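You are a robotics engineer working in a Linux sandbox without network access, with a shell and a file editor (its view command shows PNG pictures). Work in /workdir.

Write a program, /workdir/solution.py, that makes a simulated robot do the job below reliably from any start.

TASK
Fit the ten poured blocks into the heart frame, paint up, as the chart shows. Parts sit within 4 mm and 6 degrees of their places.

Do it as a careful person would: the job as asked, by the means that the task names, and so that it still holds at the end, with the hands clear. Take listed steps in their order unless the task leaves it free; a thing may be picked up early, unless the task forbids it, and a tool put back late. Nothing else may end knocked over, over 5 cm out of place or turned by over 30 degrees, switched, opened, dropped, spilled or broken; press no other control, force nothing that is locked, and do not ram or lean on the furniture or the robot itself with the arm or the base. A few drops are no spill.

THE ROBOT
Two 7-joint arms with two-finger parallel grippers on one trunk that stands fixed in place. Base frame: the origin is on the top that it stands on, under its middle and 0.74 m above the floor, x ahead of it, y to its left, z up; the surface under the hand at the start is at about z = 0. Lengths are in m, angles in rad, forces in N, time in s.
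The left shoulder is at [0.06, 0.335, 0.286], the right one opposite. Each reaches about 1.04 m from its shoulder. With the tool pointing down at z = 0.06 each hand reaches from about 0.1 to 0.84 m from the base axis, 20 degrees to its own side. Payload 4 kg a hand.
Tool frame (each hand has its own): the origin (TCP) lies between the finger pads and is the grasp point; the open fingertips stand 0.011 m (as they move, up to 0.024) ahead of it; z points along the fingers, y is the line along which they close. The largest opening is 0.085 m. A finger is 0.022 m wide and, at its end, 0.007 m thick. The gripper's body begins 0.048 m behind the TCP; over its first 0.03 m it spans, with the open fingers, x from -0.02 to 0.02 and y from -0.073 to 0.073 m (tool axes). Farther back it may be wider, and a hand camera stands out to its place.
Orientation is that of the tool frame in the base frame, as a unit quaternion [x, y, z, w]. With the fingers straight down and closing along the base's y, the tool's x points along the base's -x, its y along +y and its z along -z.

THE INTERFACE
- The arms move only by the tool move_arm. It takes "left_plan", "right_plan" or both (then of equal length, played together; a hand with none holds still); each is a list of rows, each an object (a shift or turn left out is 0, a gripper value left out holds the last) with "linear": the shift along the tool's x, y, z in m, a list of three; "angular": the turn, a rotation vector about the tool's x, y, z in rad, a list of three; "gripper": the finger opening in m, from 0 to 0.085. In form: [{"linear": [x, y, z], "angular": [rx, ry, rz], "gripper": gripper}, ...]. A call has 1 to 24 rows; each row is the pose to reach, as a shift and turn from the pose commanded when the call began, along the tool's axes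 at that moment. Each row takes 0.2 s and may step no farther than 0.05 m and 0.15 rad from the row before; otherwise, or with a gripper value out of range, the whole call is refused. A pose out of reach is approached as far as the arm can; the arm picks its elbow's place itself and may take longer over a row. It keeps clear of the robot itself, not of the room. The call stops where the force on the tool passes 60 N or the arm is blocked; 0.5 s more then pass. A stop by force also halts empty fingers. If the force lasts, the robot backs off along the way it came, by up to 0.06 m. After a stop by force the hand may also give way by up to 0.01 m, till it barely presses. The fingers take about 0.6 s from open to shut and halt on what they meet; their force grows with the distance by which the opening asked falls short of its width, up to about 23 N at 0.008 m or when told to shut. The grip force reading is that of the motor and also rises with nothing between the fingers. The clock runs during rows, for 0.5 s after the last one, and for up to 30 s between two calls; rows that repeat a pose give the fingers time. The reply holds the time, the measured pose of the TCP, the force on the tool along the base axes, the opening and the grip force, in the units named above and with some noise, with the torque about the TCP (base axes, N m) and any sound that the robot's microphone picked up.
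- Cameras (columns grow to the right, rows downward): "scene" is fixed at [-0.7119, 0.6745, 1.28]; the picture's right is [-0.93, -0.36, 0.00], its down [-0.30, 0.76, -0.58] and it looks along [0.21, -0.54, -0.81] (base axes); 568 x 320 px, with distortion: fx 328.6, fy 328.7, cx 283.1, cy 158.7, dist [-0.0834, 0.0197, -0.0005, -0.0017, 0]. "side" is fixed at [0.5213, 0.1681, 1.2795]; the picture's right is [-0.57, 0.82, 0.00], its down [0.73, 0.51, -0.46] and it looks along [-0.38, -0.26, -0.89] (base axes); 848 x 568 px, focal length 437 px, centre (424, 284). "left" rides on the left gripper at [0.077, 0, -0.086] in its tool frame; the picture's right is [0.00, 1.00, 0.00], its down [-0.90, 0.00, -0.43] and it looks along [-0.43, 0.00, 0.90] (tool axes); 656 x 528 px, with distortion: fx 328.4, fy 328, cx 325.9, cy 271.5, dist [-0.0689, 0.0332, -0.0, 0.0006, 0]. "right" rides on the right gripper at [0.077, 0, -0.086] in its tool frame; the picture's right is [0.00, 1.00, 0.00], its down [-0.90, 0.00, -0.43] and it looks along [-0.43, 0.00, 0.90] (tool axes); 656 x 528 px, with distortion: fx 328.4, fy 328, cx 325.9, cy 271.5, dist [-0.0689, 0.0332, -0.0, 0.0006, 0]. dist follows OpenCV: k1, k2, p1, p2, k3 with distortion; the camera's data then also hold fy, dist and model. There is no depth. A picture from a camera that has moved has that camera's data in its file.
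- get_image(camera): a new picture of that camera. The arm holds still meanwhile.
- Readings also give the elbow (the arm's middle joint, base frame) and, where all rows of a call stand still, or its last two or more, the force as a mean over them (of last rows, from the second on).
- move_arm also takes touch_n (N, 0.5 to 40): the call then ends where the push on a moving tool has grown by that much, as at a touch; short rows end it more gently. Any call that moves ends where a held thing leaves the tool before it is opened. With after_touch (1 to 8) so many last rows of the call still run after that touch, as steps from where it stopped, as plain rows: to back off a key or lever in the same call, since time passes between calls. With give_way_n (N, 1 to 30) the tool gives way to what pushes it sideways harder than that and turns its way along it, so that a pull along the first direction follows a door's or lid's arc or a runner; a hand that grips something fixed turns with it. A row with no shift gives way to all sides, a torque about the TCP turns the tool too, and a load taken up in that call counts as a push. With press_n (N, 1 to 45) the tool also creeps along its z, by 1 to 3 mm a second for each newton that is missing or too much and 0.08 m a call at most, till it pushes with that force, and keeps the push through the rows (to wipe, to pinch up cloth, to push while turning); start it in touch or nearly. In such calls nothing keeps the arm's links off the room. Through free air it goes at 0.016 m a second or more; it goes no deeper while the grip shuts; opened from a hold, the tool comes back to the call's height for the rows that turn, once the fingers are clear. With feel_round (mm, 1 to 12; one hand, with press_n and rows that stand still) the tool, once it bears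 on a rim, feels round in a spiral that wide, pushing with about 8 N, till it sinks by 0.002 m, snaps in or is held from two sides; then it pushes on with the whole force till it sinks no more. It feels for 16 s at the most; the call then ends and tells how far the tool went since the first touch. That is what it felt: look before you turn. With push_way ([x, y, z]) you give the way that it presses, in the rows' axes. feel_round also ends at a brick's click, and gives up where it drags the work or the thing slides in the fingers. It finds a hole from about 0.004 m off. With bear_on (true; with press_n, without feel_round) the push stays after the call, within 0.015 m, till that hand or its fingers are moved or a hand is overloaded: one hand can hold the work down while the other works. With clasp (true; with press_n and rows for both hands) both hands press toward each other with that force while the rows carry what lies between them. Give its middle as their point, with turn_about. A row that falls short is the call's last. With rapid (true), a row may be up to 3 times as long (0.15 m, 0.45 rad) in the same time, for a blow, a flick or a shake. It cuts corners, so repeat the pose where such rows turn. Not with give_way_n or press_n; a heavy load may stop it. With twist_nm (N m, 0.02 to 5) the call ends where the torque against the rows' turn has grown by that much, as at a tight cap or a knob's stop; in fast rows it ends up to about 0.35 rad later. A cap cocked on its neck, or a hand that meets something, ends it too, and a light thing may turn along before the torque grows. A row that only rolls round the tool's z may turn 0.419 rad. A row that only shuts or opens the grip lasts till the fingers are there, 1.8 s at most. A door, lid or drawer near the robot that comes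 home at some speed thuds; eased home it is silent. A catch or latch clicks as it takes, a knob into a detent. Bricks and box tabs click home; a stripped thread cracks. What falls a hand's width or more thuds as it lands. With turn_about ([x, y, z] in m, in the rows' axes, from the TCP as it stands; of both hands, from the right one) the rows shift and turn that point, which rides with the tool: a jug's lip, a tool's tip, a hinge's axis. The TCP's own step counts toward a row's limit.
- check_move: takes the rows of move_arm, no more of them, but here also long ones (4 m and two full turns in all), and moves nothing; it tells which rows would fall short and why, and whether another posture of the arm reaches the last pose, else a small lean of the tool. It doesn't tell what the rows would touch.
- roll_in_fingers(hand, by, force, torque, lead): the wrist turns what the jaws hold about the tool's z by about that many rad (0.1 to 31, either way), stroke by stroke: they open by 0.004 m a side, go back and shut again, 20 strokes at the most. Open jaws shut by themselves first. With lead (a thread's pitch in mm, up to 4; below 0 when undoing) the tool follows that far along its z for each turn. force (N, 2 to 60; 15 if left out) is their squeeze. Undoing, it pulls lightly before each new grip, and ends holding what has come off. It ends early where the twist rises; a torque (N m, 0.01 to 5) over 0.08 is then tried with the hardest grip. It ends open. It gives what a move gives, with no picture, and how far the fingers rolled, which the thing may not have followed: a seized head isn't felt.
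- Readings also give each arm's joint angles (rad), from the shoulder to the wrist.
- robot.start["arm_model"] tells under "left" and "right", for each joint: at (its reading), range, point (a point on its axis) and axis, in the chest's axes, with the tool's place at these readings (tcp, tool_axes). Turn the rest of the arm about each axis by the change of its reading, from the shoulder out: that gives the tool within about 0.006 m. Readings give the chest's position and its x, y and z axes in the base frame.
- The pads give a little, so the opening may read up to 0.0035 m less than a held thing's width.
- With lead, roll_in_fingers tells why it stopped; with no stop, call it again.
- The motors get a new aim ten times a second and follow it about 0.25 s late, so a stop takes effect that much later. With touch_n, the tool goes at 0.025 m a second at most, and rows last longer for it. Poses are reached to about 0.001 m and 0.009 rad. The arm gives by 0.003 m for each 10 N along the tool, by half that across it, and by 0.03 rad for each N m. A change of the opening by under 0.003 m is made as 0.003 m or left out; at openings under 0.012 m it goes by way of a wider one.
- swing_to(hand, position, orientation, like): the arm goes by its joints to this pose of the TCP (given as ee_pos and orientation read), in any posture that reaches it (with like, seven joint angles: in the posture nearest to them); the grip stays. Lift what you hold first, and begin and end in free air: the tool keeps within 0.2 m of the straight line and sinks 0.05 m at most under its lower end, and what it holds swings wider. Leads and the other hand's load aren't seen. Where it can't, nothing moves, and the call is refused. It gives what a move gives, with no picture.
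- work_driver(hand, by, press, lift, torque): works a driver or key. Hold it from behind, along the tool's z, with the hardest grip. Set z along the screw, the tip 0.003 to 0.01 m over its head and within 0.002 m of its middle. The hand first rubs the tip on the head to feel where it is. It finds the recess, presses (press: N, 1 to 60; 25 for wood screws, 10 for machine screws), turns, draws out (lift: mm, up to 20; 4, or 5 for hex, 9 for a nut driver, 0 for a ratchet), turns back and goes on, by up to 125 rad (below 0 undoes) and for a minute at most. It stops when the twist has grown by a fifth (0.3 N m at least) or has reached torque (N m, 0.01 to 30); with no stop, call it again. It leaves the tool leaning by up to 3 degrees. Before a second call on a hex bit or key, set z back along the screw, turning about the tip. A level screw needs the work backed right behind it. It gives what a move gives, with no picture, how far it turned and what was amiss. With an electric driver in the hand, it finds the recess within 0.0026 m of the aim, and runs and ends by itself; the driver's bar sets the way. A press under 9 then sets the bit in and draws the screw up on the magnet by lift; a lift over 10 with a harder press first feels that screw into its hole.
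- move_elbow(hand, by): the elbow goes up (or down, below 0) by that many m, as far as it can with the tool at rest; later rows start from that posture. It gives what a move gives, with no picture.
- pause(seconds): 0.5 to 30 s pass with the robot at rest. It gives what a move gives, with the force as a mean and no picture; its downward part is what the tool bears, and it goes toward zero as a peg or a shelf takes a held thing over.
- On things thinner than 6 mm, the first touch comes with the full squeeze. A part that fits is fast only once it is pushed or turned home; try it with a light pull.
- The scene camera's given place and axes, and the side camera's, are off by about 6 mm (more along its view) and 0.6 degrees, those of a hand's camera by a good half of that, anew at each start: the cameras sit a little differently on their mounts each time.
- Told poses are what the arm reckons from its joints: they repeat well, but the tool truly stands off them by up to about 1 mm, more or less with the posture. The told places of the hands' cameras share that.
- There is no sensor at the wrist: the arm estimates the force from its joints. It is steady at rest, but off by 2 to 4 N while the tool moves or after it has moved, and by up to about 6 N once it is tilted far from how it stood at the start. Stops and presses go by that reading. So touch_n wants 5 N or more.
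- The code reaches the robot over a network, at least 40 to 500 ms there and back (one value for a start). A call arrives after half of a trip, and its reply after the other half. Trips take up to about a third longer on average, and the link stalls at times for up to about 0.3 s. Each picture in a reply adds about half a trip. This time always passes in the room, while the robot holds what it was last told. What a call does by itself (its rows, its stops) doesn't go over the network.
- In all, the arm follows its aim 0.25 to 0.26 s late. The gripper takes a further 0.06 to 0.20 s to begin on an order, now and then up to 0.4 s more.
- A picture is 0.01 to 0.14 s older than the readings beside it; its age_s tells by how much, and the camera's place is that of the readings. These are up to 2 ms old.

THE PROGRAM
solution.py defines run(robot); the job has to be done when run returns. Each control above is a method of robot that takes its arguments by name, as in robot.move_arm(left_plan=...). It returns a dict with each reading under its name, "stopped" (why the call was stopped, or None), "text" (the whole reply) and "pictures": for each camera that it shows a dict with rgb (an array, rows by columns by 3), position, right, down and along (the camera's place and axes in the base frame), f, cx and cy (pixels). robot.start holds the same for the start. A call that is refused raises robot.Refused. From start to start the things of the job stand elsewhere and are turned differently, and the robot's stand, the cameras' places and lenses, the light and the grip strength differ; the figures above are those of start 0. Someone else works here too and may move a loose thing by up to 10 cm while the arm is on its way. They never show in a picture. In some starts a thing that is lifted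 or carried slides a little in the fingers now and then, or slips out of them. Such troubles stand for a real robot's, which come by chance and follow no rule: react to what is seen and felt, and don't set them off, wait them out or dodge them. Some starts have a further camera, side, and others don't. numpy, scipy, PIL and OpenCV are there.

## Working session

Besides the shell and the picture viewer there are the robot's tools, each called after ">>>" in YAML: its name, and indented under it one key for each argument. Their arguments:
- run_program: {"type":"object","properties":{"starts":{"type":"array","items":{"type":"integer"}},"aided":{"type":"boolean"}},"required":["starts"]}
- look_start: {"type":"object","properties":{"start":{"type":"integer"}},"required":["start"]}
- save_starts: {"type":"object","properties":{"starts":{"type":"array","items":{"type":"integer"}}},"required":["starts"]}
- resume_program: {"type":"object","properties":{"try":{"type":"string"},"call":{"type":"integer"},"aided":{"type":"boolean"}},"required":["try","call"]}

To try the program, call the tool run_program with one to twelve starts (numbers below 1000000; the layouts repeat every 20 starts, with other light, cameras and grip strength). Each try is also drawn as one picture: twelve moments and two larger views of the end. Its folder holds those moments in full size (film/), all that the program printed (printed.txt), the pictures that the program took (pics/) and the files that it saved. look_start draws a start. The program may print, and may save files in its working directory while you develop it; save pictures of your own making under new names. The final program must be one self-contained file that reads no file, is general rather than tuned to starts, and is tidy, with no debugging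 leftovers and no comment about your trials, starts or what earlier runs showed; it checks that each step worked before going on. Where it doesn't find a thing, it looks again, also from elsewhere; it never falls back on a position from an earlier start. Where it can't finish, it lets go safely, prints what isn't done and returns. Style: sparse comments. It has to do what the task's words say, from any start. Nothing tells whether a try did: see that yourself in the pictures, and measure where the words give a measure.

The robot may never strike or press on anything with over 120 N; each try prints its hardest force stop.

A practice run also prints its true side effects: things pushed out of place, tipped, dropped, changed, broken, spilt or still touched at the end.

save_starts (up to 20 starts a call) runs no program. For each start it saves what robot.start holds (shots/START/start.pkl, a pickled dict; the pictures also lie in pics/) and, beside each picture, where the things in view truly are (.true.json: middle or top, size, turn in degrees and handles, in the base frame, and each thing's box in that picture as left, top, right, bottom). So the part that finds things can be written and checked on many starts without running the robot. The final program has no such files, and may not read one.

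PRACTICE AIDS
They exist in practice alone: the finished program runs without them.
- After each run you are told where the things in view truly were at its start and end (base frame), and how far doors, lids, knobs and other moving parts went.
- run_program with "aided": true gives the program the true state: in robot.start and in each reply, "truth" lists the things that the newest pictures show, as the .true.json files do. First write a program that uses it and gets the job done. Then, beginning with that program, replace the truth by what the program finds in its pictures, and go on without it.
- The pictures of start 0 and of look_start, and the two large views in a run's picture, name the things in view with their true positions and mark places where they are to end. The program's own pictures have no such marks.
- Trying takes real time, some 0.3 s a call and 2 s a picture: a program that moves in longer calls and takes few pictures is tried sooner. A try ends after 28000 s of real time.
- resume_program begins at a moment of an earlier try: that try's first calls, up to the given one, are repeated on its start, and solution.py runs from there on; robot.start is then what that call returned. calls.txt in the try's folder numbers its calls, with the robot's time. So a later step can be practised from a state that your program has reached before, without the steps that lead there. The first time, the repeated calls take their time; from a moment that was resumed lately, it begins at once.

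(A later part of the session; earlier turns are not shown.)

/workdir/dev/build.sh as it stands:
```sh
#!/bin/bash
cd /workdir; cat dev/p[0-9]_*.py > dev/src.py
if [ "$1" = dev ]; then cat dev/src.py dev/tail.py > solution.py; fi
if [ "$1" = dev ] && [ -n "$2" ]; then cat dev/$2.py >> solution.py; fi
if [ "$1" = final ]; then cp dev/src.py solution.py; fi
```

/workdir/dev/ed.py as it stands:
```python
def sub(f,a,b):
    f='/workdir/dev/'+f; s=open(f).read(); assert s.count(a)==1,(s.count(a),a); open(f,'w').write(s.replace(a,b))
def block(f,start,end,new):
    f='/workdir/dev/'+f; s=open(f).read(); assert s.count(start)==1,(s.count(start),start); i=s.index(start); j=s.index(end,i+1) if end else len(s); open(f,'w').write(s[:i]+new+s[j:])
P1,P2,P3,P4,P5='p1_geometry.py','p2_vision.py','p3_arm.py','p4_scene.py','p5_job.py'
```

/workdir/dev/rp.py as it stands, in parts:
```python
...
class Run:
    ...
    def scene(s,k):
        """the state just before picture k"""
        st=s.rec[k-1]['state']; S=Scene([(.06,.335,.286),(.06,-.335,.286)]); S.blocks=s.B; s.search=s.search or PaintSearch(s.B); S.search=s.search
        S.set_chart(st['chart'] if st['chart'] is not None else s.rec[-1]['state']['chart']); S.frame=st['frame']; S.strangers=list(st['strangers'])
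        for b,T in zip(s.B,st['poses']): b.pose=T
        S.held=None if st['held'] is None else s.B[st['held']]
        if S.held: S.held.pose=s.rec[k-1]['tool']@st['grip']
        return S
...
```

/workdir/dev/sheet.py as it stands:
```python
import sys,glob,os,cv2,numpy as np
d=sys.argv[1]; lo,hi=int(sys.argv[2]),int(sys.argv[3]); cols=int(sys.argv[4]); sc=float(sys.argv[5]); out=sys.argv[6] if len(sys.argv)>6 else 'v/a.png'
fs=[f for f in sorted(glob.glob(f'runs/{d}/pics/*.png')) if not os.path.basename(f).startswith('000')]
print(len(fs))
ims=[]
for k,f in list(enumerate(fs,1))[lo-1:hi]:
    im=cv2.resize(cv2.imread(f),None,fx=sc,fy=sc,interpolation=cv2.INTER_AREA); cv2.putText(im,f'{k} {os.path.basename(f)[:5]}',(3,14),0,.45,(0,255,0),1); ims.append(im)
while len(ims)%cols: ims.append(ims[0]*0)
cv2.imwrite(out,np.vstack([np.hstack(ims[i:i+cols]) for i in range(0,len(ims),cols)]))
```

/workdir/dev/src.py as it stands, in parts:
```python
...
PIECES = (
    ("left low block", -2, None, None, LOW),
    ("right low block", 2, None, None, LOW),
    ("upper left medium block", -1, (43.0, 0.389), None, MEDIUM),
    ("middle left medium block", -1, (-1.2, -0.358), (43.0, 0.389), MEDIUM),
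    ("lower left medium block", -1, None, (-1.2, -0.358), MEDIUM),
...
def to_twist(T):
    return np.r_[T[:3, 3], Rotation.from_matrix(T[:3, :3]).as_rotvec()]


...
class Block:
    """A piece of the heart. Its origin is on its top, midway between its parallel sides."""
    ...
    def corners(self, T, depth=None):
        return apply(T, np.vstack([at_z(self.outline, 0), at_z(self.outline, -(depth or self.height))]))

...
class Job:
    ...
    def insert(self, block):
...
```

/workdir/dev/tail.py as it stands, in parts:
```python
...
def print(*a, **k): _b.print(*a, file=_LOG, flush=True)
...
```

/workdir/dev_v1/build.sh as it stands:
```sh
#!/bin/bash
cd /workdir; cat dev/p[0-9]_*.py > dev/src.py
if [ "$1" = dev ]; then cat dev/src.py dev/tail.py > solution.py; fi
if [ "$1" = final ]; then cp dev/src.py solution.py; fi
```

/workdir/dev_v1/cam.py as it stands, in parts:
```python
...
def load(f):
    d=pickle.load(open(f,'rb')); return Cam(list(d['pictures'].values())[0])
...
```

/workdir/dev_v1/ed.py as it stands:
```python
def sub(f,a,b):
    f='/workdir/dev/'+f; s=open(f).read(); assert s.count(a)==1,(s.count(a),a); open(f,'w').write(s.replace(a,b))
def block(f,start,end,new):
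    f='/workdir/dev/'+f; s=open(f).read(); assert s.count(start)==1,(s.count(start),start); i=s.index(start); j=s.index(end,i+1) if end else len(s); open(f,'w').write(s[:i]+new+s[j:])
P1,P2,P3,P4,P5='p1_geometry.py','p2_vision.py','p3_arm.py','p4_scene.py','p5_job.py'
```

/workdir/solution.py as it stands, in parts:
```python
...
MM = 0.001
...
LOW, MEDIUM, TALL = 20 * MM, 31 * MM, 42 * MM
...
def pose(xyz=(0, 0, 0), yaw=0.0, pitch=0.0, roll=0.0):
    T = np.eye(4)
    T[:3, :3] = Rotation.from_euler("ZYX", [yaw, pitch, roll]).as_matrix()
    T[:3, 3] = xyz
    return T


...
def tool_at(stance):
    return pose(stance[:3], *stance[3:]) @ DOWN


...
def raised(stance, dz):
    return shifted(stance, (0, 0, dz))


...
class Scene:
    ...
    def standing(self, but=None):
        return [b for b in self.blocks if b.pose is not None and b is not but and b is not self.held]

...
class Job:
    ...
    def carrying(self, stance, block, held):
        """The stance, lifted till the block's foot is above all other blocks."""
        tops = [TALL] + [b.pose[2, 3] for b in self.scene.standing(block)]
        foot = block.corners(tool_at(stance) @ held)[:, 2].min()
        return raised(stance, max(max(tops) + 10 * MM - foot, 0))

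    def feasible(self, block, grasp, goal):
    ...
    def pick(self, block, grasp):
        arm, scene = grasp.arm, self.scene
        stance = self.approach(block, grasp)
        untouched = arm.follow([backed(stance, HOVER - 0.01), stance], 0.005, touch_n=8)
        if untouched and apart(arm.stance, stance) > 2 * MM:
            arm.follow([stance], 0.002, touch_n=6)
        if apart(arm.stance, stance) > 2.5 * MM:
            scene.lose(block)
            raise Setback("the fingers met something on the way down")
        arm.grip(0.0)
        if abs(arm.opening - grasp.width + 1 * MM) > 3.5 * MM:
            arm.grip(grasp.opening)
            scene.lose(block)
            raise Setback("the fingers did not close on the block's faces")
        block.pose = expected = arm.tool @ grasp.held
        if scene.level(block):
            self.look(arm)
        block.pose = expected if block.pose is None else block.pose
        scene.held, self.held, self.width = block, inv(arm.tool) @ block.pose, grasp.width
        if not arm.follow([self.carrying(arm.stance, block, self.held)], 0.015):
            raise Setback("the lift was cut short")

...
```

View /workdir/v/a.png

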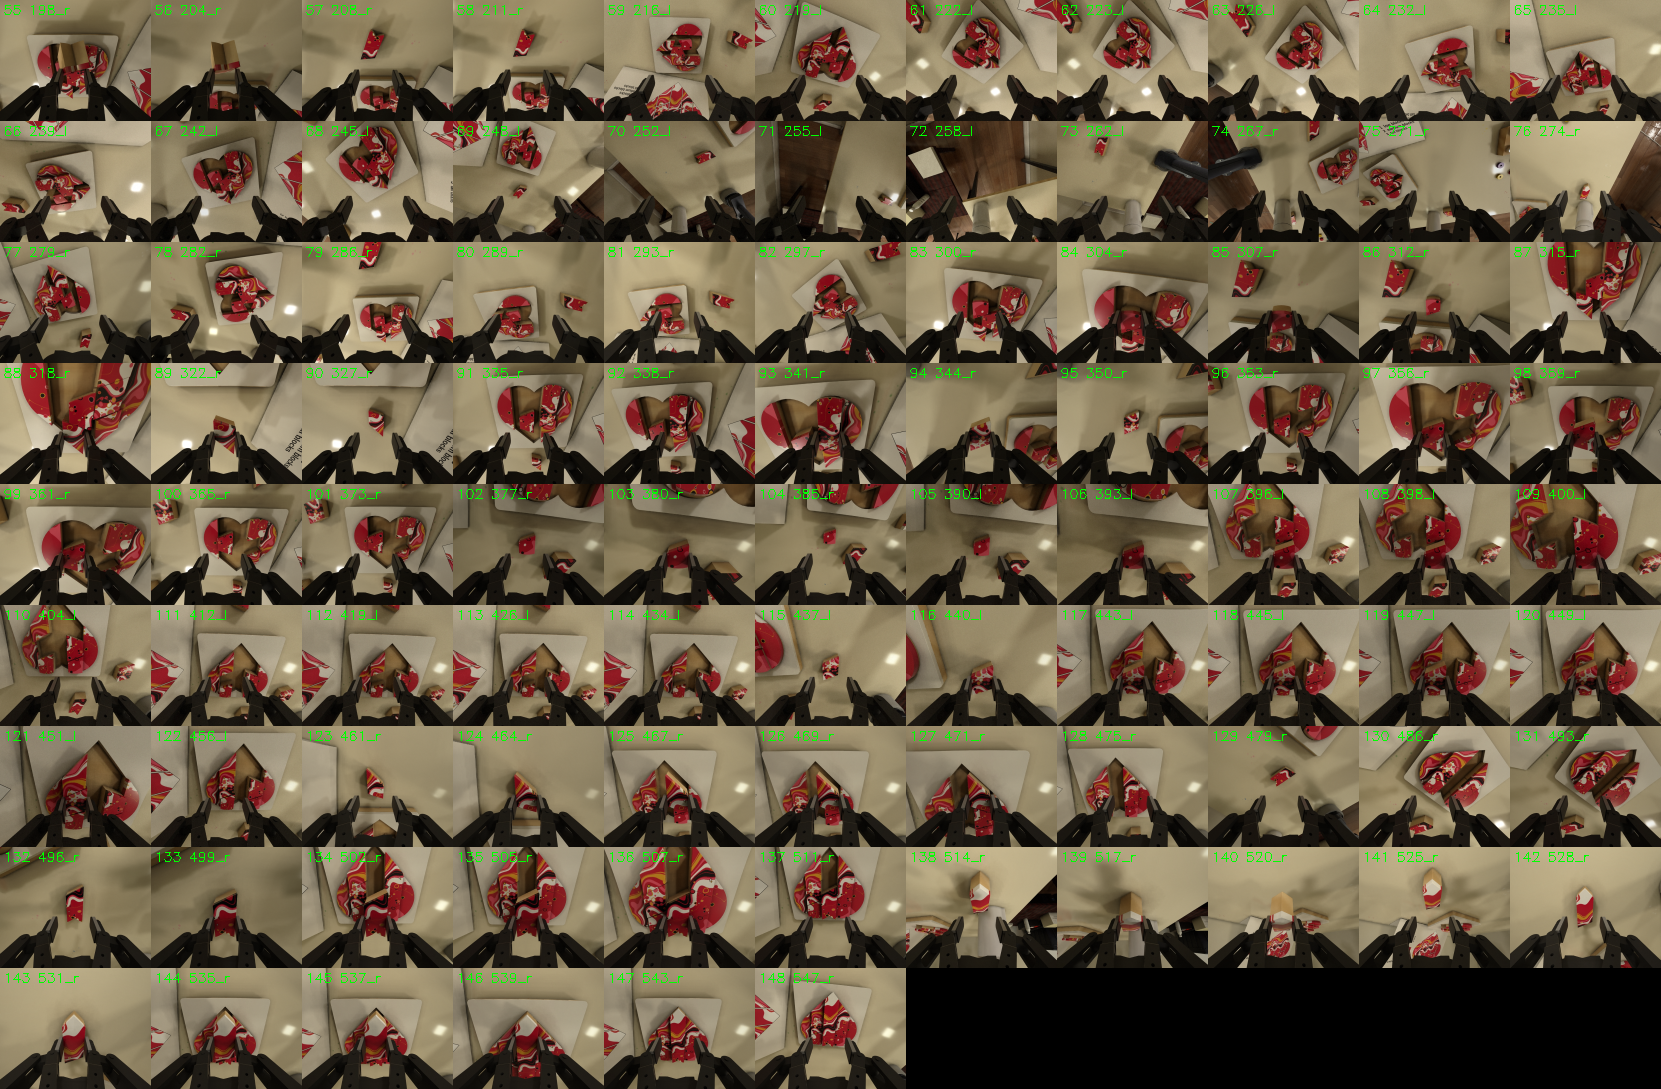

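```bash
cd /workdir && python3 dev/sheet.py 021_start142 50 61 4 0.62 v/a.png; sed -n 150,190p runs/021_start142/calls.txt | tr '\n' ';'
```

```text
148
150 246.0 s move_arm;151 246.2 s get_image;152 250.2 s move_arm;153 250.5 s get_image;154 252.9 s move_arm;155 254.4 s move_arm;156 256.1 s move_arm;157 256.3 s get_image;158 257.1 s check_move;159 260.3 s move_arm;160 260.5 s get_image;161 263.1 s move_arm;162 265.2 s move_arm;163 265.4 s get_image;164 267.3 s move_arm;165 272.7 s move_arm;166 273.7 s move_arm;167 273.9 s get_image;168 275.8 s move_arm;169 276.7 s move_arm;170 278.6 s move_arm;171 279.5 s move_arm;172 279.8 s get_image;173 282.9 s move_arm;174 284.4 s move_arm;175 286.1 s move_arm;176 286.2 s get_image;177 288.0 s move_arm;178 289.1 s move_arm;179 289.3 s get_image;180 294.0 s move_arm;181 294.2 s check_move;182 299.6 s move_arm;183 299.8 s get_image;184 300.2 s check_move;185 304.5 s move_arm;186 304.7 s get_image;187 305.2 s check_move;188 309.5 s move_arm;189 309.8 s get_image;190 310.2 s get_image;
```

View /workdir/v/a.png

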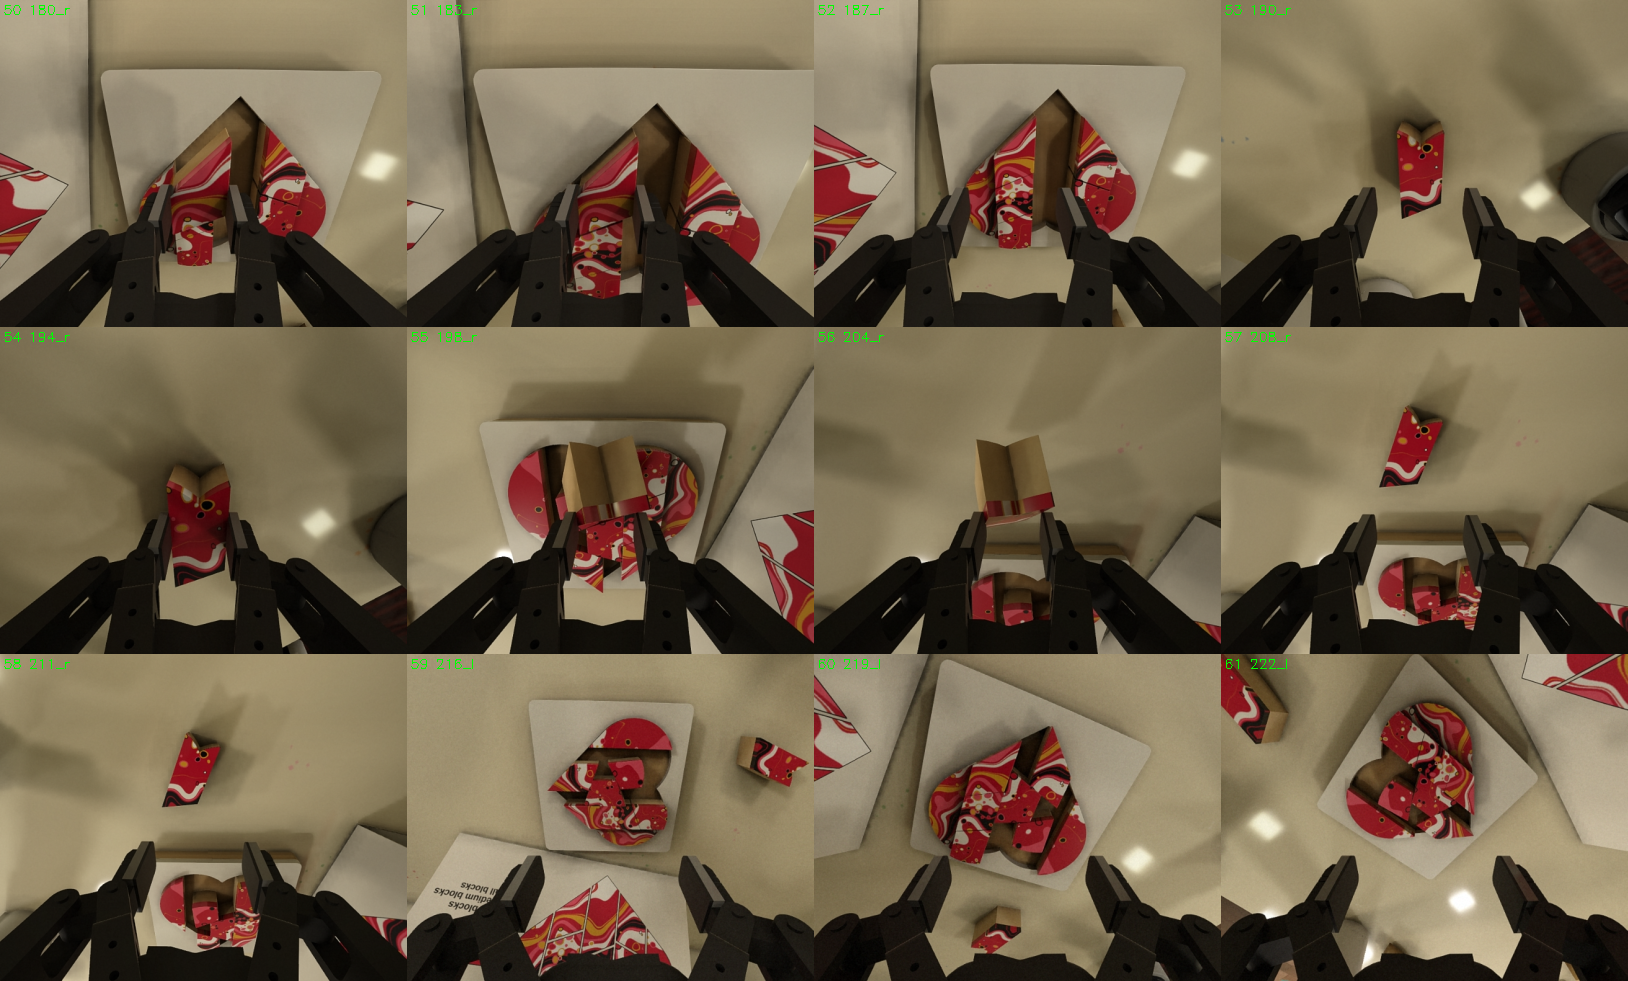

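```bash
cd /workdir && python3 dev/sheet.py 021_start148 60 125 11 0.22 v/a.png; grep -h "^ *held\|slid" runs/019_start2*/log.txt | head -5; sed -n 1,60p dev/tail.py | cut -c1-200
```

```text
104
  held False [0.37, 0.28, 0.0] [ 0.01 -0.68  0.85 -5.95 -1.83  0.93]
  held True [0.97] [ 0.01 -0.66  0.89 -6.26 -1.79  2.43]
  held True [0.97] [ 0.02 -0.63  0.93 -6.49 -1.74  2.48]
  held True [0.0, 0.0, 0.0] [-0.21  0.18  0.81  3.53  1.95  9.62]
  held True [0.96] [0.06 0.27 0.84 4.02 1.87 1.42]


# ---- dev logging ----
import time as _time, pickle as _pickle, traceback as _tb
np.set_printoptions(linewidth=220, suppress=True, precision=2)
_S = dict(t=0, pic=0, call=0)
import builtins as _b
_LOG = open('log.txt', 'w')
def print(*a, **k): _b.print(*a, file=_LOG, flush=True)
def _tw(T): return to_twist(T) * 1000
def _st(s): return '(%.1f %.1f %.1f | %.3f %.3f %.2f)' % (s[0]*1e3, s[1]*1e3, s[2]*1e3, *s[3:])
_T0 = _time.time()
def _watch():
    if _time.time() - _T0 > 2000 or _S['call'] > 1200: raise RuntimeError('practice watchdog')
class _Robot:
    def __init__(s, r): s.r = r; s.start = r.start; s.Refused = r.Refused
    def move_arm(s, **k):
        _watch(); o = s.r.move_arm(**k); _S['t'] = o['t']; _S['last'] = o; _S['call'] += 1
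        if o['stopped'] or 'short' in o['text'] or 'sound' in o['text'].lower() or 'heard' in o['text'].lower(): print('   STOP', str(o['stopped'])[:75], '|', [l[:80] for l in o['text'].split('\n') if
        return o
    def move_elbow(s, **k):
        o = s.r.move_elbow(**k); _S['call'] += 1
        print('  elbow', k['hand'], 'dt%.1f' % (o['t'] - _S['t']), np.array(o[k['hand'] + '_joint angles']), o[k['hand'] + '_elbow'], o['stopped']); _S['t'] = o['t']
        return o
    def swing_to(s, **k):
        _S['call'] += 1
        try: o = s.r.swing_to(**k)
        except s.r.Refused as e: print('   swing refused', e); raise
        print('  swing', k['hand'], 'dt%.1f' % (o['t'] - _S['t']), np.array(o[k['hand'] + '_joint angles']), o['stopped']); _S['t'] = o['t']
        return o
    def check_move(s, **k):
        _S['call'] += 1
        try: o = s.r.check_move(**k)
        except s.r.Refused as e: print('   check refused', e); raise
        if 'fall short' in o['text']: print('   check', o['text'][:330])
        return o
    def get_image(s, **k):
        _watch(); _S['pic'] += 1; _S['call'] += 1
        return s.r.get_image(**k)
_REC = []
def _save(): _pickle.dump(_REC, open('rec.pkl', 'wb'))
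def _wrap(cls, name, after=None, before=None):
    f = getattr(cls, name)
    def g(self, *a, **k):
        if before: before(self, *a, **k)
        r = f(self, *a, **k)
        if after: after(self, r, *a, **k)
        return r
    setattr(cls, name, g)
def _follow(a, r, st, *x, **k):
    o = _S['last']
    print('  c%d t%.0f %s ->' % (_S['call'], _S['t'], a.name[0]), _st(st[-1]), 'err', (a.stance - st[-1]) * 1000, 'F', o[a.name + '_ft_force'], 'w%.1f' % (a.opening * 1e3), 'q3567 %.1f %.1f %.1f %.1f'
_wrap(Arm, 'follow', _follow)
_wrap(Arm, 'grip', lambda a, r, o: print('  c%d grip %.1f -> %.1f' % (_S['call'], o * 1e3, a.opening * 1e3)))
_wrap(Arm, 'view', lambda a, v: _REC.append(dict(arm=a.name, tool=a.tool, mount=a.mount, opening=a.opening, cal=a.calibrated, call=_S['call'], state=_state())))
def _state():
    j = _S['job']; s = j.scene
    return dict(frame=s.frame, chart=s.chart, poses=[b.pose for b in s.blocks], held=s.held and s.blocks.index(s.held), grip=j.held, strangers=list(s.strangers))
_wrap(Job, '__init__', lambda j, r, robot: _S.update(job=j))
def _obs(s, r, view, cal):
```

View /workdir/v/a.png

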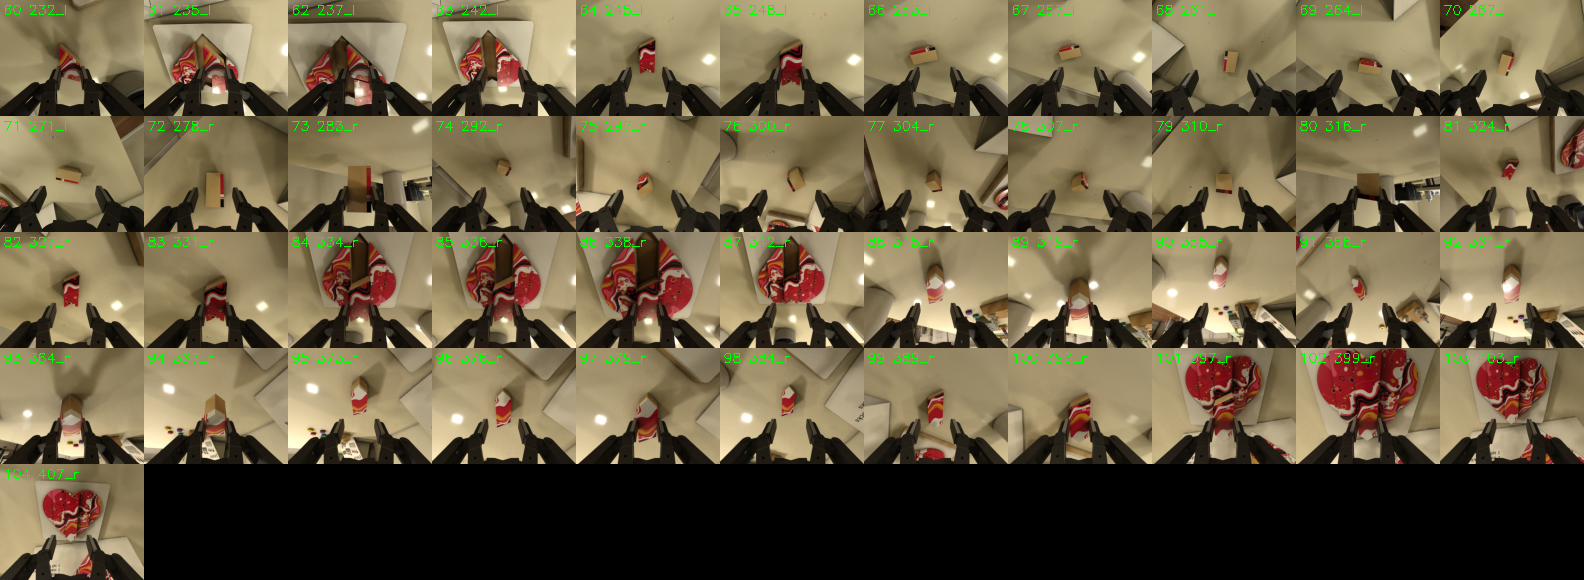

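```bash
cd /workdir && cat > dev/sag.py <<'EOF'
import sys,glob,pickle; sys.path.insert(0,'dev')
from src import *
B=[Block(*p) for p in PIECES]
out=[];n=0
for f in sorted(glob.glob('runs/01[2-9]_start*/rec.pkl')):
    try: rec=pickle.load(open(f,'rb'))
    except Exception: continue
    for a,b in zip(rec,rec[1:]):
        sa,sb=a['state'],b['state']
        if sa.get('held') is None or sa['held']!=sb['held'] or sa['grip'] is None: continue
        blk=B[sa['held']]; n+=1
        za=blk.corners(a['tool']@sa['grip'])[:,2].min(); zb=blk.corners(a['tool']@sb['grip'])[:,2].min()
        if za-zb>2e-3: out.append(((za-zb)*1e3,f[5:16],blk.name,np.degrees(norm(to_twist(inv(sa['grip'])@sb['grip'])[3:]))))
print(n,'looks with a held block;',len(out),'sagged over 2 mm')
for o in sorted(out,reverse=True)[:24]: print('%.1f mm  %s  %s  %.0f deg'%o)
EOF
timeout 300 python3 dev/sag.py
```

```text
585 looks with a held block; 27 sagged over 2 mm
10.1 mm  018_start19  upper tall block  5 deg
7.4 mm  016_start0/  right low block  2 deg
6.8 mm  019_start20  upper tall block  5 deg
5.7 mm  016_start2/  lower left medium block  3 deg
5.3 mm  017_start0/  middle right medium block  1 deg
4.8 mm  019_start21  upper right medium block  3 deg
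4.8 mm  019_start28  middle left medium block  0 deg
4.3 mm  019_start20  lower tall block  0 deg
4.1 mm  018_start12  upper right medium block  3 deg
4.1 mm  019_start20  upper left medium block  3 deg
4.1 mm  013_start4/  left low block  4 deg
4.1 mm  019_start29  lower right medium block  5 deg
3.9 mm  019_start21  lower left medium block  4 deg
3.5 mm  018_start18  middle left medium block  0 deg
3.4 mm  016_start0/  middle left medium block  0 deg
3.3 mm  018_start18  lower left medium block  3 deg
3.2 mm  019_start21  middle left medium block  0 deg
3.1 mm  019_start27  lower right medium block  3 deg
2.9 mm  019_start27  upper tall block  2 deg
2.8 mm  018_start19  lower left medium block  2 deg
2.7 mm  016_start1/  lower right medium block  3 deg
2.7 mm  012_start4/  lower right medium block  3 deg
2.6 mm  017_start0/  upper left medium block  1 deg
2.4 mm  019_start24  lower right medium block  2 deg
```

```bash
cd /workdir && rm -rf dev_v3 && mkdir dev_v3 && cp dev/p*.py solution.py dev_v3/ && python3 - <<'EOF'
import sys; sys.path.insert(0,'dev')
from ed import *
sub(P5,'''        """The stance, lifted till the block's foot is above all other blocks."""
        tops = [TALL] + [b.pose[2, 3] for b in self.scene.standing(block)]
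        foot = block.corners(tool_at(stance) @ held)[:, 2].min()
        return raised(stance, max(max(tops) + 10 * MM - foot, 0))
''','''        """The stance, lifted till the block's foot is above all other blocks, even if it sags in the fingers."""
        tops = [TALL] + [b.pose[2, 3] for b in self.scene.standing(block)]
        foot = block.corners(tool_at(stance) @ held)[:, 2].min()
        sag = 36 * MM if self.scene.held and not self.held_seen else 16 * MM
        return raised(stance, max(max(tops) + sag - foot, 0))
''')
sub(P5,'''        scene.held, self.held, self.width = block, inv(arm.tool) @ block.pose, grasp.width
''','''        scene.held, self.held, self.held_seen, self.width = block, inv(arm.tool) @ block.pose, True, grasp.width
''')
EOF
dev/build.sh final; diff dev_v3/solution.py solution.py; awk 'length>120' solution.py | wc -l; python3 -c "import solution; print('ok')"
```

```text
1566c1566
<         """The stance, lifted till the block's foot is above all other blocks."""
---
>         """The stance, lifted till the block's foot is above all other blocks, even if it sags in the fingers."""
1569c1569,1570
<         return raised(stance, max(max(tops) + 10 * MM - foot, 0))
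---
>         sag = 36 * MM if self.scene.held and not self.held_seen else 16 * MM
>         return raised(stance, max(max(tops) + sag - foot, 0))
1634c1635
<         scene.held, self.held, self.width = block, inv(arm.tool) @ block.pose, grasp.width
---
>         scene.held, self.held, self.held_seen, self.width = block, inv(arm.tool) @ block.pose, True, grasp.width
0
ok
```

>>> run_program:
  starts: [250,251,252,253,254,255,256,257,258,259]

```text
start 250: the program ran to its end; ended at 536 s after 303 calls; force stops 0; side effects: none; picture: runs/022_start250/film.png
truly, at the start (base frame, m): heart frame middle [0.387, -0.201, 0.015], turned -87.0 degrees; low poured block middle [0.397, -0.378, 0.01], turned -105.0 degrees; medium poured block middle [0.216, 0.053, 0.016], turned 127.0 degrees; medium poured block middle [0.47, -0.464, 0.016], turned -83.0 degrees; medium poured block middle [0.368, 0.039, 0.016], turned -174.0 degrees; tall poured block middle [0.145, -0.504, 0.021], turned 24.0 degrees; tall poured block middle [0.19, -0.239, 0.021], turned -11.0 degrees; medium poured block middle [0.317, -0.504, 0.016], turned 46.0 degrees; medium poured block middle [0.231, -0.059, 0.016], turned 164.0 degrees; medium poured block middle [0.276, -0.409, 0.016], turned 47.0 degrees; low poured block middle [0.444, 0.012, 0.01], turned -177.0 degrees; heart chart middle [0.63, -0.209, 0.133], turned -91.0 degrees
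truly, at the end (base frame, m): heart frame middle [0.387, -0.201, 0.015], turned -87.0 degrees; low poured block middle [0.409, -0.127, 0.03], turned -87.0 degrees; medium poured block middle [0.356, -0.166, 0.036], turned -86.0 degrees; medium poured block middle [0.407, -0.163, 0.036], turned -88.0 degrees; medium poured block middle [0.445, -0.161, 0.036], turned -87.0 degrees; tall poured block middle [0.354, -0.202, 0.041], turned -86.0 degrees; tall poured block middle [0.425, -0.199, 0.041], turned -87.0 degrees; medium poured block middle [0.359, -0.239, 0.036], turned -87.0 degrees; medium poured block middle [0.406, -0.237, 0.036], turned -87.0 degrees; medium poured block middle [0.446, -0.235, 0.036], turned -87.0 degrees; low poured block middle [0.416, -0.272, 0.03], turned -87.0 degrees; heart chart middle [0.63, -0.209, 0.133], turned -91.0 degrees
lower right medium block: the move was cut short
All ten blocks are in their places.

start 251: the program ran to its end; ended at 457 s after 274 calls; force stops 0; side effects: none; picture: runs/022_start251/film.png
truly, at the start (base frame, m): heart frame middle [0.384, -0.079, 0.015], turned -90.0 degrees; low poured block middle [0.466, -0.308, 0.01], turned -28.0 degrees; medium poured block middle [0.153, 0.136, 0.016], turned 4.0 degrees; medium poured block middle [0.153, -0.283, 0.016], turned -158.0 degrees; medium poured block middle [0.367, 0.089, 0.016], turned 68.0 degrees; tall poured block middle [0.35, -0.307, 0.021], turned 73.0 degrees; tall poured block middle [0.197, -0.121, 0.021], turned -174.0 degrees; medium poured block middle [0.241, -0.389, 0.016], turned -9.0 degrees; medium poured block middle [0.196, -0.034, 0.016], turned 63.0 degrees; medium poured block middle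 [0.254, -0.27, 0.016], turned 56.0 degrees; low poured block middle [0.426, 0.202, 0.01], turned -19.0 degrees; heart chart middle [0.633, -0.092, 0.133], turned -90.0 degrees
truly, at the end (base frame, m): heart frame middle [0.384, -0.079, 0.015], turned -90.0 degrees; low poured block middle [0.409, -0.006, 0.03], turned -89.0 degrees; medium poured block middle [0.355, -0.043, 0.036], turned -89.0 degrees; medium poured block middle [0.406, -0.042, 0.036], turned -90.0 degrees; medium poured block middle [0.443, -0.041, 0.036], turned -90.0 degrees; tall poured block middle [0.35, -0.079, 0.041], turned -89.0 degrees; tall poured block middle [0.422, -0.079, 0.041], turned -90.0 degrees; medium poured block middle [0.355, -0.116, 0.036], turned -89.0 degrees; medium poured block middle [0.401, -0.116, 0.036], turned -89.0 degrees; medium poured block middle [0.441, -0.115, 0.036], turned -90.0 degrees; low poured block middle [0.41, -0.151, 0.03], turned -89.0 degrees; heart chart middle [0.633, -0.092, 0.133], turned -90.0 degrees
right low block: the block has been moved
All ten blocks are in their places.

start 252: the program ran to its end; ended at 429 s after 247 calls; force stops 0; side effects: none; picture: runs/022_start252/film.png
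truly, at the start (base frame, m): heart frame middle [0.374, -0.228, 0.015], turned -93.0 degrees; low poured block middle [0.572, -0.508, 0.01], turned 31.0 degrees; medium poured block middle [0.403, 0.177, 0.016], turned 119.0 degrees; medium poured block middle [0.224, -0.453, 0.016], turned -139.0 degrees; medium poured block middle [0.168, -0.038, 0.016], turned -118.0 degrees; tall poured block middle [0.424, -0.418, 0.021], turned 76.0 degrees; tall poured block middle [0.188, -0.169, 0.021], turned 8.0 degrees; medium poured block middle [0.21, -0.357, 0.016], turned 23.0 degrees; medium poured block middle [0.45, 0.065, 0.016], turned -164.0 degrees; medium poured block middle [0.293, -0.413, 0.016], turned -173.0 degrees; low poured block middle [0.327, -0.062, 0.01], turned 85.0 degrees; heart chart middle [0.631, -0.211, 0.133], turned -89.0 degrees
truly, at the end (base frame, m): heart frame middle [0.374, -0.228, 0.015], turned -93.0 degrees; low poured block middle [0.404, -0.157, 0.03], turned -93.0 degrees; medium poured block middle [0.347, -0.19, 0.036], turned -93.0 degrees; medium poured block middle [0.398, -0.192, 0.036], turned -94.0 degrees; medium poured block middle [0.435, -0.194, 0.036], turned -93.0 degrees; tall poured block middle [0.34, -0.226, 0.041], turned -93.0 degrees; tall poured block middle [0.412, -0.23, 0.041], turned -93.0 degrees; medium poured block middle [0.342, -0.263, 0.036], turned -94.0 degrees; medium poured block middle [0.389, -0.266, 0.036], turned -93.0 degrees; medium poured block middle [0.429, -0.268, 0.036], turned -94.0 degrees; low poured block middle [0.396, -0.302, 0.03], turned -93.0 degrees; heart chart middle [0.631, -0.211, 0.133], turned -89.0 degrees
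upper tall block: the lift was cut short
All ten blocks are in their places.

start 253: the program ran to its end; ended at 422 s after 256 calls; force stops 0; side effects: none; picture: runs/022_start253/film.png
truly, at the start (base frame, m): heart frame middle [0.383, -0.135, 0.015], turned 5.0 degrees; low poured block middle [0.552, -0.423, 0.01], turned -86.0 degrees; medium poured block middle [0.215, 0.184, 0.016], turned -40.0 degrees; medium poured block middle [0.283, -0.376, 0.016], turned 92.0 degrees; medium poured block middle [0.304, 0.085, 0.016], turned 86.0 degrees; tall poured block middle [0.184, -0.362, 0.021], turned 32.0 degrees; tall poured block middle [0.204, -0.117, 0.021], turned -179.0 degrees; medium poured block middle [0.103, -0.133, 0.016], turned -41.0 degrees; medium poured block middle [0.55, 0.145, 0.016], turned -82.0 degrees; medium poured block middle [0.297, -0.295, 0.016], turned -138.0 degrees; low poured block middle [0.462, 0.094, 0.01], turned -15.0 degrees; heart chart middle [0.627, -0.113, 0.133], turned -91.0 degrees
truly, at the end (base frame, m): heart frame middle [0.383, -0.135, 0.015], turned 5.0 degrees; low poured block middle [0.308, -0.116, 0.03], turned 4.0 degrees; medium poured block middle [0.348, -0.168, 0.036], turned 5.0 degrees; medium poured block middle [0.344, -0.117, 0.036], turned 4.0 degrees; medium poured block middle [0.341, -0.08, 0.036], turned 5.0 degrees; tall poured block middle [0.386, -0.17, 0.041], turned 5.0 degrees; tall poured block middle [0.379, -0.098, 0.041], turned 5.0 degrees; medium poured block middle [0.422, -0.162, 0.036], turned 5.0 degrees; medium poured block middle [0.418, -0.116, 0.036], turned 6.0 degrees; medium poured block middle [0.414, -0.076, 0.036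], turned 5.0 degrees; low poured block middle [0.452, -0.104, 0.03], turned 5.0 degrees; heart chart middle [0.627, -0.113, 0.133], turned -91.0 degrees
middle left medium block: the move was cut short
All ten blocks are in their places.

start 254: the program ran to its end; ended at 752 s after 567 calls; force stops 0; side effects: none; picture: runs/022_start254/film.png
truly, at the start (base frame, m): heart frame middle [0.268, -0.148, 0.015], turned -88.0 degrees; low poured block middle [0.347, -0.492, 0.01], turned 76.0 degrees; medium poured block middle [0.153, 0.148, 0.016], turned -153.0 degrees; medium poured block middle [0.493, -0.406, 0.016], turned 155.0 degrees; medium poured block middle [0.189, 0.008, 0.016], turned -78.0 degrees; tall poured block middle [0.282, -0.388, 0.021], turned 122.0 degrees; tall poured block middle [0.283, 0.078, 0.021], turned -99.0 degrees; medium poured block middle [0.029, -0.2, 0.016], turned -76.0 degrees; medium poured block middle [0.384, 0.235, 0.016], turned -33.0 degrees; medium poured block middle [0.392, -0.414, 0.016], turned -90.0 degrees; low poured block middle [0.435, 0.14, 0.01], turned 77.0 degrees; heart chart middle [0.511, -0.132, 0.133], turned -90.0 degrees
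truly, at the end (base frame, m): heart frame middle [0.268, -0.148, 0.015], turned -88.0 degrees; low poured block middle [0.291, -0.074, 0.03], turned -88.0 degrees; medium poured block middle [0.238, -0.112, 0.036], turned -87.0 degrees; medium poured block middle [0.289, -0.11, 0.036], turned -87.0 degrees; medium poured block middle [0.326, -0.109, 0.036], turned -87.0 degrees; tall poured block middle [0.234, -0.15, 0.041], turned -87.0 degrees; tall poured block middle [0.306, -0.147, 0.041], turned -87.0 degrees; medium poured block middle [0.24, -0.186, 0.036], turned -87.0 degrees; medium poured block middle [0.287, -0.184, 0.036], turned -87.0 degrees; medium poured block middle [0.327, -0.182, 0.036], turned -88.0 degrees; low poured block middle [0.297, -0.219, 0.03], turned -87.0 degrees; heart chart middle [0.511, -0.132, 0.133], turned -90.0 degrees
lower right medium block: the move was cut short
lower right medium block: the lift was cut short
lower right medium block: the fingers did not close on the block's faces
All ten blocks are in their places.

start 255: the program ran to its end; ended at 470 s after 278 calls; force stops 0; side effects: none; picture: runs/022_start255/film.png
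truly, at the start (base frame, m): heart frame middle [0.368, -0.1, 0.015], turned -90.0 degrees; low poured block middle [0.174, -0.247, 0.01], turned -164.0 degrees; medium poured block middle [0.176, 0.156, 0.016], turned -137.0 degrees; medium poured block middle [0.259, -0.35, 0.016], turned -11.0 degrees; medium poured block middle [0.247, 0.07, 0.016], turned -101.0 degrees; tall poured block middle [0.18, -0.125, 0.021], turned 28.0 degrees; tall poured block middle [0.424, 0.201, 0.021], turned 102.0 degrees; medium poured block middle [0.334, -0.256, 0.016], turned -67.0 degrees; medium poured block middle [0.163, 0.063, 0.016], turned -5.0 degrees; medium poured block middle [0.454, -0.303, 0.016], turned -150.0 degrees; low poured block middle [0.437, 0.095, 0.01], turned -142.0 degrees; heart chart middle [0.612, -0.106, 0.133], turned -88.0 degrees
truly, at the end (base frame, m): heart frame middle [0.368, -0.1, 0.015], turned -90.0 degrees; low poured block middle [0.394, -0.028, 0.03], turned -90.0 degrees; medium poured block middle [0.339, -0.063, 0.036], turned -90.0 degrees; medium poured block middle [0.39, -0.063, 0.036], turned -91.0 degrees; medium poured block middle [0.427, -0.063, 0.036], turned -90.0 degrees; tall poured block middle [0.333, -0.1, 0.041], turned -90.0 degrees; tall poured block middle [0.405, -0.1, 0.041], turned -90.0 degrees; medium poured block middle [0.338, -0.137, 0.036], turned -90.0 degrees; medium poured block middle [0.385, -0.137, 0.036], turned -89.0 degrees; medium poured block middle [0.425, -0.136, 0.036], turned -90.0 degrees; low poured block middle [0.393, -0.173, 0.03], turned -90.0 degrees; heart chart middle [0.612, -0.106, 0.133], turned -88.0 degrees; yellow collar middle [0.268, -0.66, 0.006], turned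 -90.0 degrees; steel stopper middle [0.411, -0.656, 0.04], turned -90.0 degrees; purple collar middle [0.333, -0.655, 0.006], turned -90.0 degrees; red collar middle [0.278, -0.725, 0.006], turned -90.0 degrees
left low block: the lift was cut short
middle right medium block: the lift was cut short
All ten blocks are in their places.

start 256: the program ran to its end; ended at 421 s after 224 calls; force stops 0; side effects: none; picture: runs/022_start256/film.png
truly, at the start (base frame, m): heart frame middle [0.354, -0.175, 0.015], turned -83.0 degrees; low poured block middle [0.379, -0.511, 0.01], turned -65.0 degrees; medium poured block middle [0.234, 0.167, 0.016], turned -108.0 degrees; medium poured block middle [0.222, -0.516, 0.016], turned 112.0 degrees; medium poured block middle [0.298, 0.001, 0.016], turned 79.0 degrees; tall poured block middle [0.196, -0.367, 0.021], turned 140.0 degrees; tall poured block middle [0.112, 0.038, 0.021], turned -141.0 degrees; medium poured block middle [0.175, -0.137, 0.016], turned -137.0 degrees; medium poured block middle [0.358, 0.138, 0.016], turned -126.0 degrees; medium poured block middle [0.297, -0.424, 0.016], turned -101.0 degrees; low poured block middle [0.502, 0.137, 0.01], turned -97.0 degrees; heart chart middle [0.582, -0.15, 0.133], turned -90.0 degrees
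truly, at the end (base frame, m): heart frame middle [0.354, -0.175, 0.015], turned -83.0 degrees; low poured block middle [0.37, -0.1, 0.03], turned -83.0 degrees; medium poured block middle [0.321, -0.143, 0.036], turned -83.0 degrees; medium poured block middle [0.371, -0.136, 0.036], turned -83.0 degrees; medium poured block middle [0.408, -0.132, 0.036], turned -83.0 degrees; tall poured block middle [0.32, -0.179, 0.041], turned -83.0 degrees; tall poured block middle [0.392, -0.171, 0.041], turned -83.0 degrees; medium poured block middle [0.329, -0.215, 0.036], turned -84.0 degrees; medium poured block middle [0.375, -0.21, 0.036], turned -83.0 degrees; medium poured block middle [0.414, -0.205, 0.036], turned -83.0 degrees; low poured block middle [0.388, -0.244, 0.03], turned -83.0 degrees; heart chart middle [0.582, -0.15, 0.133], turned -90.0 degrees
All ten blocks are in their places.

start 257: the program ran to its end; ended at 381 s after 256 calls; force stops 0; side effects: none; picture: runs/022_start257/film.png
truly, at the start (base frame, m): heart frame middle [0.308, -0.201, 0.015], turned 4.0 degrees; low poured block middle [0.472, -0.462, 0.01], turned 13.0 degrees; medium poured block middle [0.34, 0.108, 0.016], turned -151.0 degrees; medium poured block middle [0.302, -0.374, 0.016], turned 71.0 degrees; medium poured block middle [0.472, -0.032, 0.016], turned 60.0 degrees; tall poured block middle [0.362, -0.52, 0.021], turned 88.0 degrees; tall poured block middle [0.257, 0.044, 0.021], turned 9.0 degrees; medium poured block middle [0.254, -0.599, 0.016], turned -56.0 degrees; medium poured block middle [0.195, 0.192, 0.016], turned -52.0 degrees; medium poured block middle [0.197, -0.434, 0.016], turned 74.0 degrees; low poured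 block middle [0.566, 0.086, 0.01], turned -49.0 degrees; heart chart middle [0.623, -0.236, 0.133], turned -91.0 degrees
truly, at the end (base frame, m): heart frame middle [0.308, -0.201, 0.015], turned 4.0 degrees; low poured block middle [0.235, -0.18, 0.03], turned 3.0 degrees; medium poured block middle [0.273, -0.232, 0.036], turned 4.0 degrees; medium poured block middle [0.27, -0.182, 0.036], turned 3.0 degrees; medium poured block middle [0.268, -0.145, 0.036], turned 4.0 degrees; tall poured block middle [0.311, -0.236, 0.041], turned 3.0 degrees; tall poured block middle [0.307, -0.163, 0.041], turned 4.0 degrees; medium poured block middle [0.347, -0.228, 0.036], turned 3.0 degrees; medium poured block middle [0.344, -0.182, 0.036], turned 5.0 degrees; medium poured block middle [0.341, -0.142, 0.036], turned 3.0 degrees; low poured block middle [0.379, -0.171, 0.03], turned 4.0 degrees; heart chart middle [0.623, -0.236, 0.133], turned -91.0 degrees
All ten blocks are in their places.

start 258: the program ran to its end; ended at 402 s after 235 calls; force stops 0; side effects: none; picture: runs/022_start258/film.png
truly, at the start (base frame, m): heart frame middle [0.405, -0.011, 0.015], turned 85.0 degrees; low poured block middle [0.483, -0.26, 0.01], turned 174.0 degrees; medium poured block middle [0.179, -0.029, 0.016], turned -49.0 degrees; medium poured block middle [0.37, -0.418, 0.016], turned -159.0 degrees; medium poured block middle [0.314, 0.144, 0.016], turned 94.0 degrees; tall poured block middle [0.194, -0.354, 0.021], turned -94.0 degrees; tall poured block middle [0.221, 0.099, 0.021], turned 24.0 degrees; medium poured block middle [0.175, -0.18, 0.016], turned -137.0 degrees; medium poured block middle [0.393, 0.308, 0.016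], turned 180.0 degrees; medium poured block middle [0.378, -0.205, 0.016], turned 166.0 degrees; low poured block middle [0.279, 0.225, 0.01], turned -62.0 degrees; heart chart middle [0.632, 0.0, 0.133], turned -90.0 degrees
truly, at the end (base frame, m): heart frame middle [0.405, -0.011, 0.015], turned 85.0 degrees; low poured block middle [0.374, -0.081, 0.03], turned 85.0 degrees; medium poured block middle [0.43, -0.05, 0.036], turned 85.0 degrees; medium poured block middle [0.38, -0.046, 0.036], turned 85.0 degrees; medium poured block middle [0.342, -0.042, 0.036], turned 85.0 degrees; tall poured block middle [0.438, -0.014, 0.041], turned 85.0 degrees; tall poured block middle [0.367, -0.008, 0.041], turned 85.0 degrees; medium poured block middle [0.437, 0.023, 0.036], turned 85.0 degrees; medium poured block middle [0.392, 0.028, 0.036], turned 85.0 degrees; medium poured block middle [0.352, 0.031, 0.036], turned 85.0 degrees; low poured block middle [0.386, 0.064, 0.03], turned 85.0 degrees; heart chart middle [0.632, 0.0, 0.133], turned -90.0 degrees; yellow collar middle [0.268, -0.56, 0.006], turned -90.0 degrees; red collar middle [0.278, -0.625, 0.006], turned -90.0 degrees; steel stopper middle [0.411, -0.556, 0.04], turned -90.0 degrees; purple collar middle [0.333, -0.555, 0.006], turned -90.0 degrees
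lower tall block: the block has been moved
All ten blocks are in their places.

start 259: the program ran to its end; ended at 1233 s after 632 calls; force stops 0; side effects: none; picture: runs/022_start259/film.png
truly, at the start (base frame, m): heart frame middle [0.321, -0.121, 0.015], turned -168.0 degrees; low poured block middle [0.516, -0.398, 0.01], turned 162.0 degrees; medium poured block middle [0.148, 0.103, 0.016], turned -146.0 degrees; medium poured block middle [0.174, -0.367, 0.016], turned 101.0 degrees; medium poured block middle [0.462, 0.267, 0.016], turned 41.0 degrees; tall poured block middle [0.36, -0.309, 0.021], turned -150.0 degrees; tall poured block middle [0.264, 0.084, 0.021], turned -19.0 degrees; medium poured block middle [0.259, -0.388, 0.016], turned 72.0 degrees; medium poured block middle [0.308, 0.242, 0.016], turned 29.0 degrees; medium poured block middle [0.181, -0.287, 0.016], turned -57.0 degrees; low poured block middle [0.411, 0.107, 0.01], turned -162.0 degrees; heart chart middle [0.582, -0.1, 0.133], turned -90.0 degrees
truly, at the end (base frame, m): heart frame middle [0.321, -0.121, 0.015], turned -168.0 degrees; low poured block middle [0.468, -0.417, 0.01], turned -168.0 degrees; medium poured block middle [0.148, 0.103, 0.016], turned -146.0 degrees; medium poured block middle [0.366, 0.078, 0.016], turned -168.0 degrees; medium poured block middle [0.367, -0.172, 0.036], turned -169.0 degrees; tall poured block middle [0.36, -0.309, 0.021], turned -150.0 degrees; tall poured block middle [0.264, 0.084, 0.021], turned -19.0 degrees; medium poured block middle [0.259, -0.388, 0.016], turned 72.0 degrees; medium poured block middle [0.289, -0.145, 0.036], turned -168.0 degrees; medium poured block middle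 [0.297, -0.184, 0.036], turned -169.0 degrees; low poured block middle [0.256, -0.161, 0.03], turned -168.0 degrees; heart chart middle [0.582, -0.1, 0.133], turned -90.0 degrees
left low block: the block does not go in
left low block: the block does not go in
left low block: the block does not go in
left low block: the block does not go in
left low block: the block does not go in
left low block: the block does not go in
left low block: the block does not go in
left low block: the block does not go in
left low block: the block does not go in
left low block: the block does not go in
Not done: left low block, middle left medium block, lower left medium block, lower right medium block, upper tall block, lower tall block
```

```bash
cd /workdir && python3 dev/sheet.py 022_start259 5 92 11 0.22 v/a.png
```

```text
198
```

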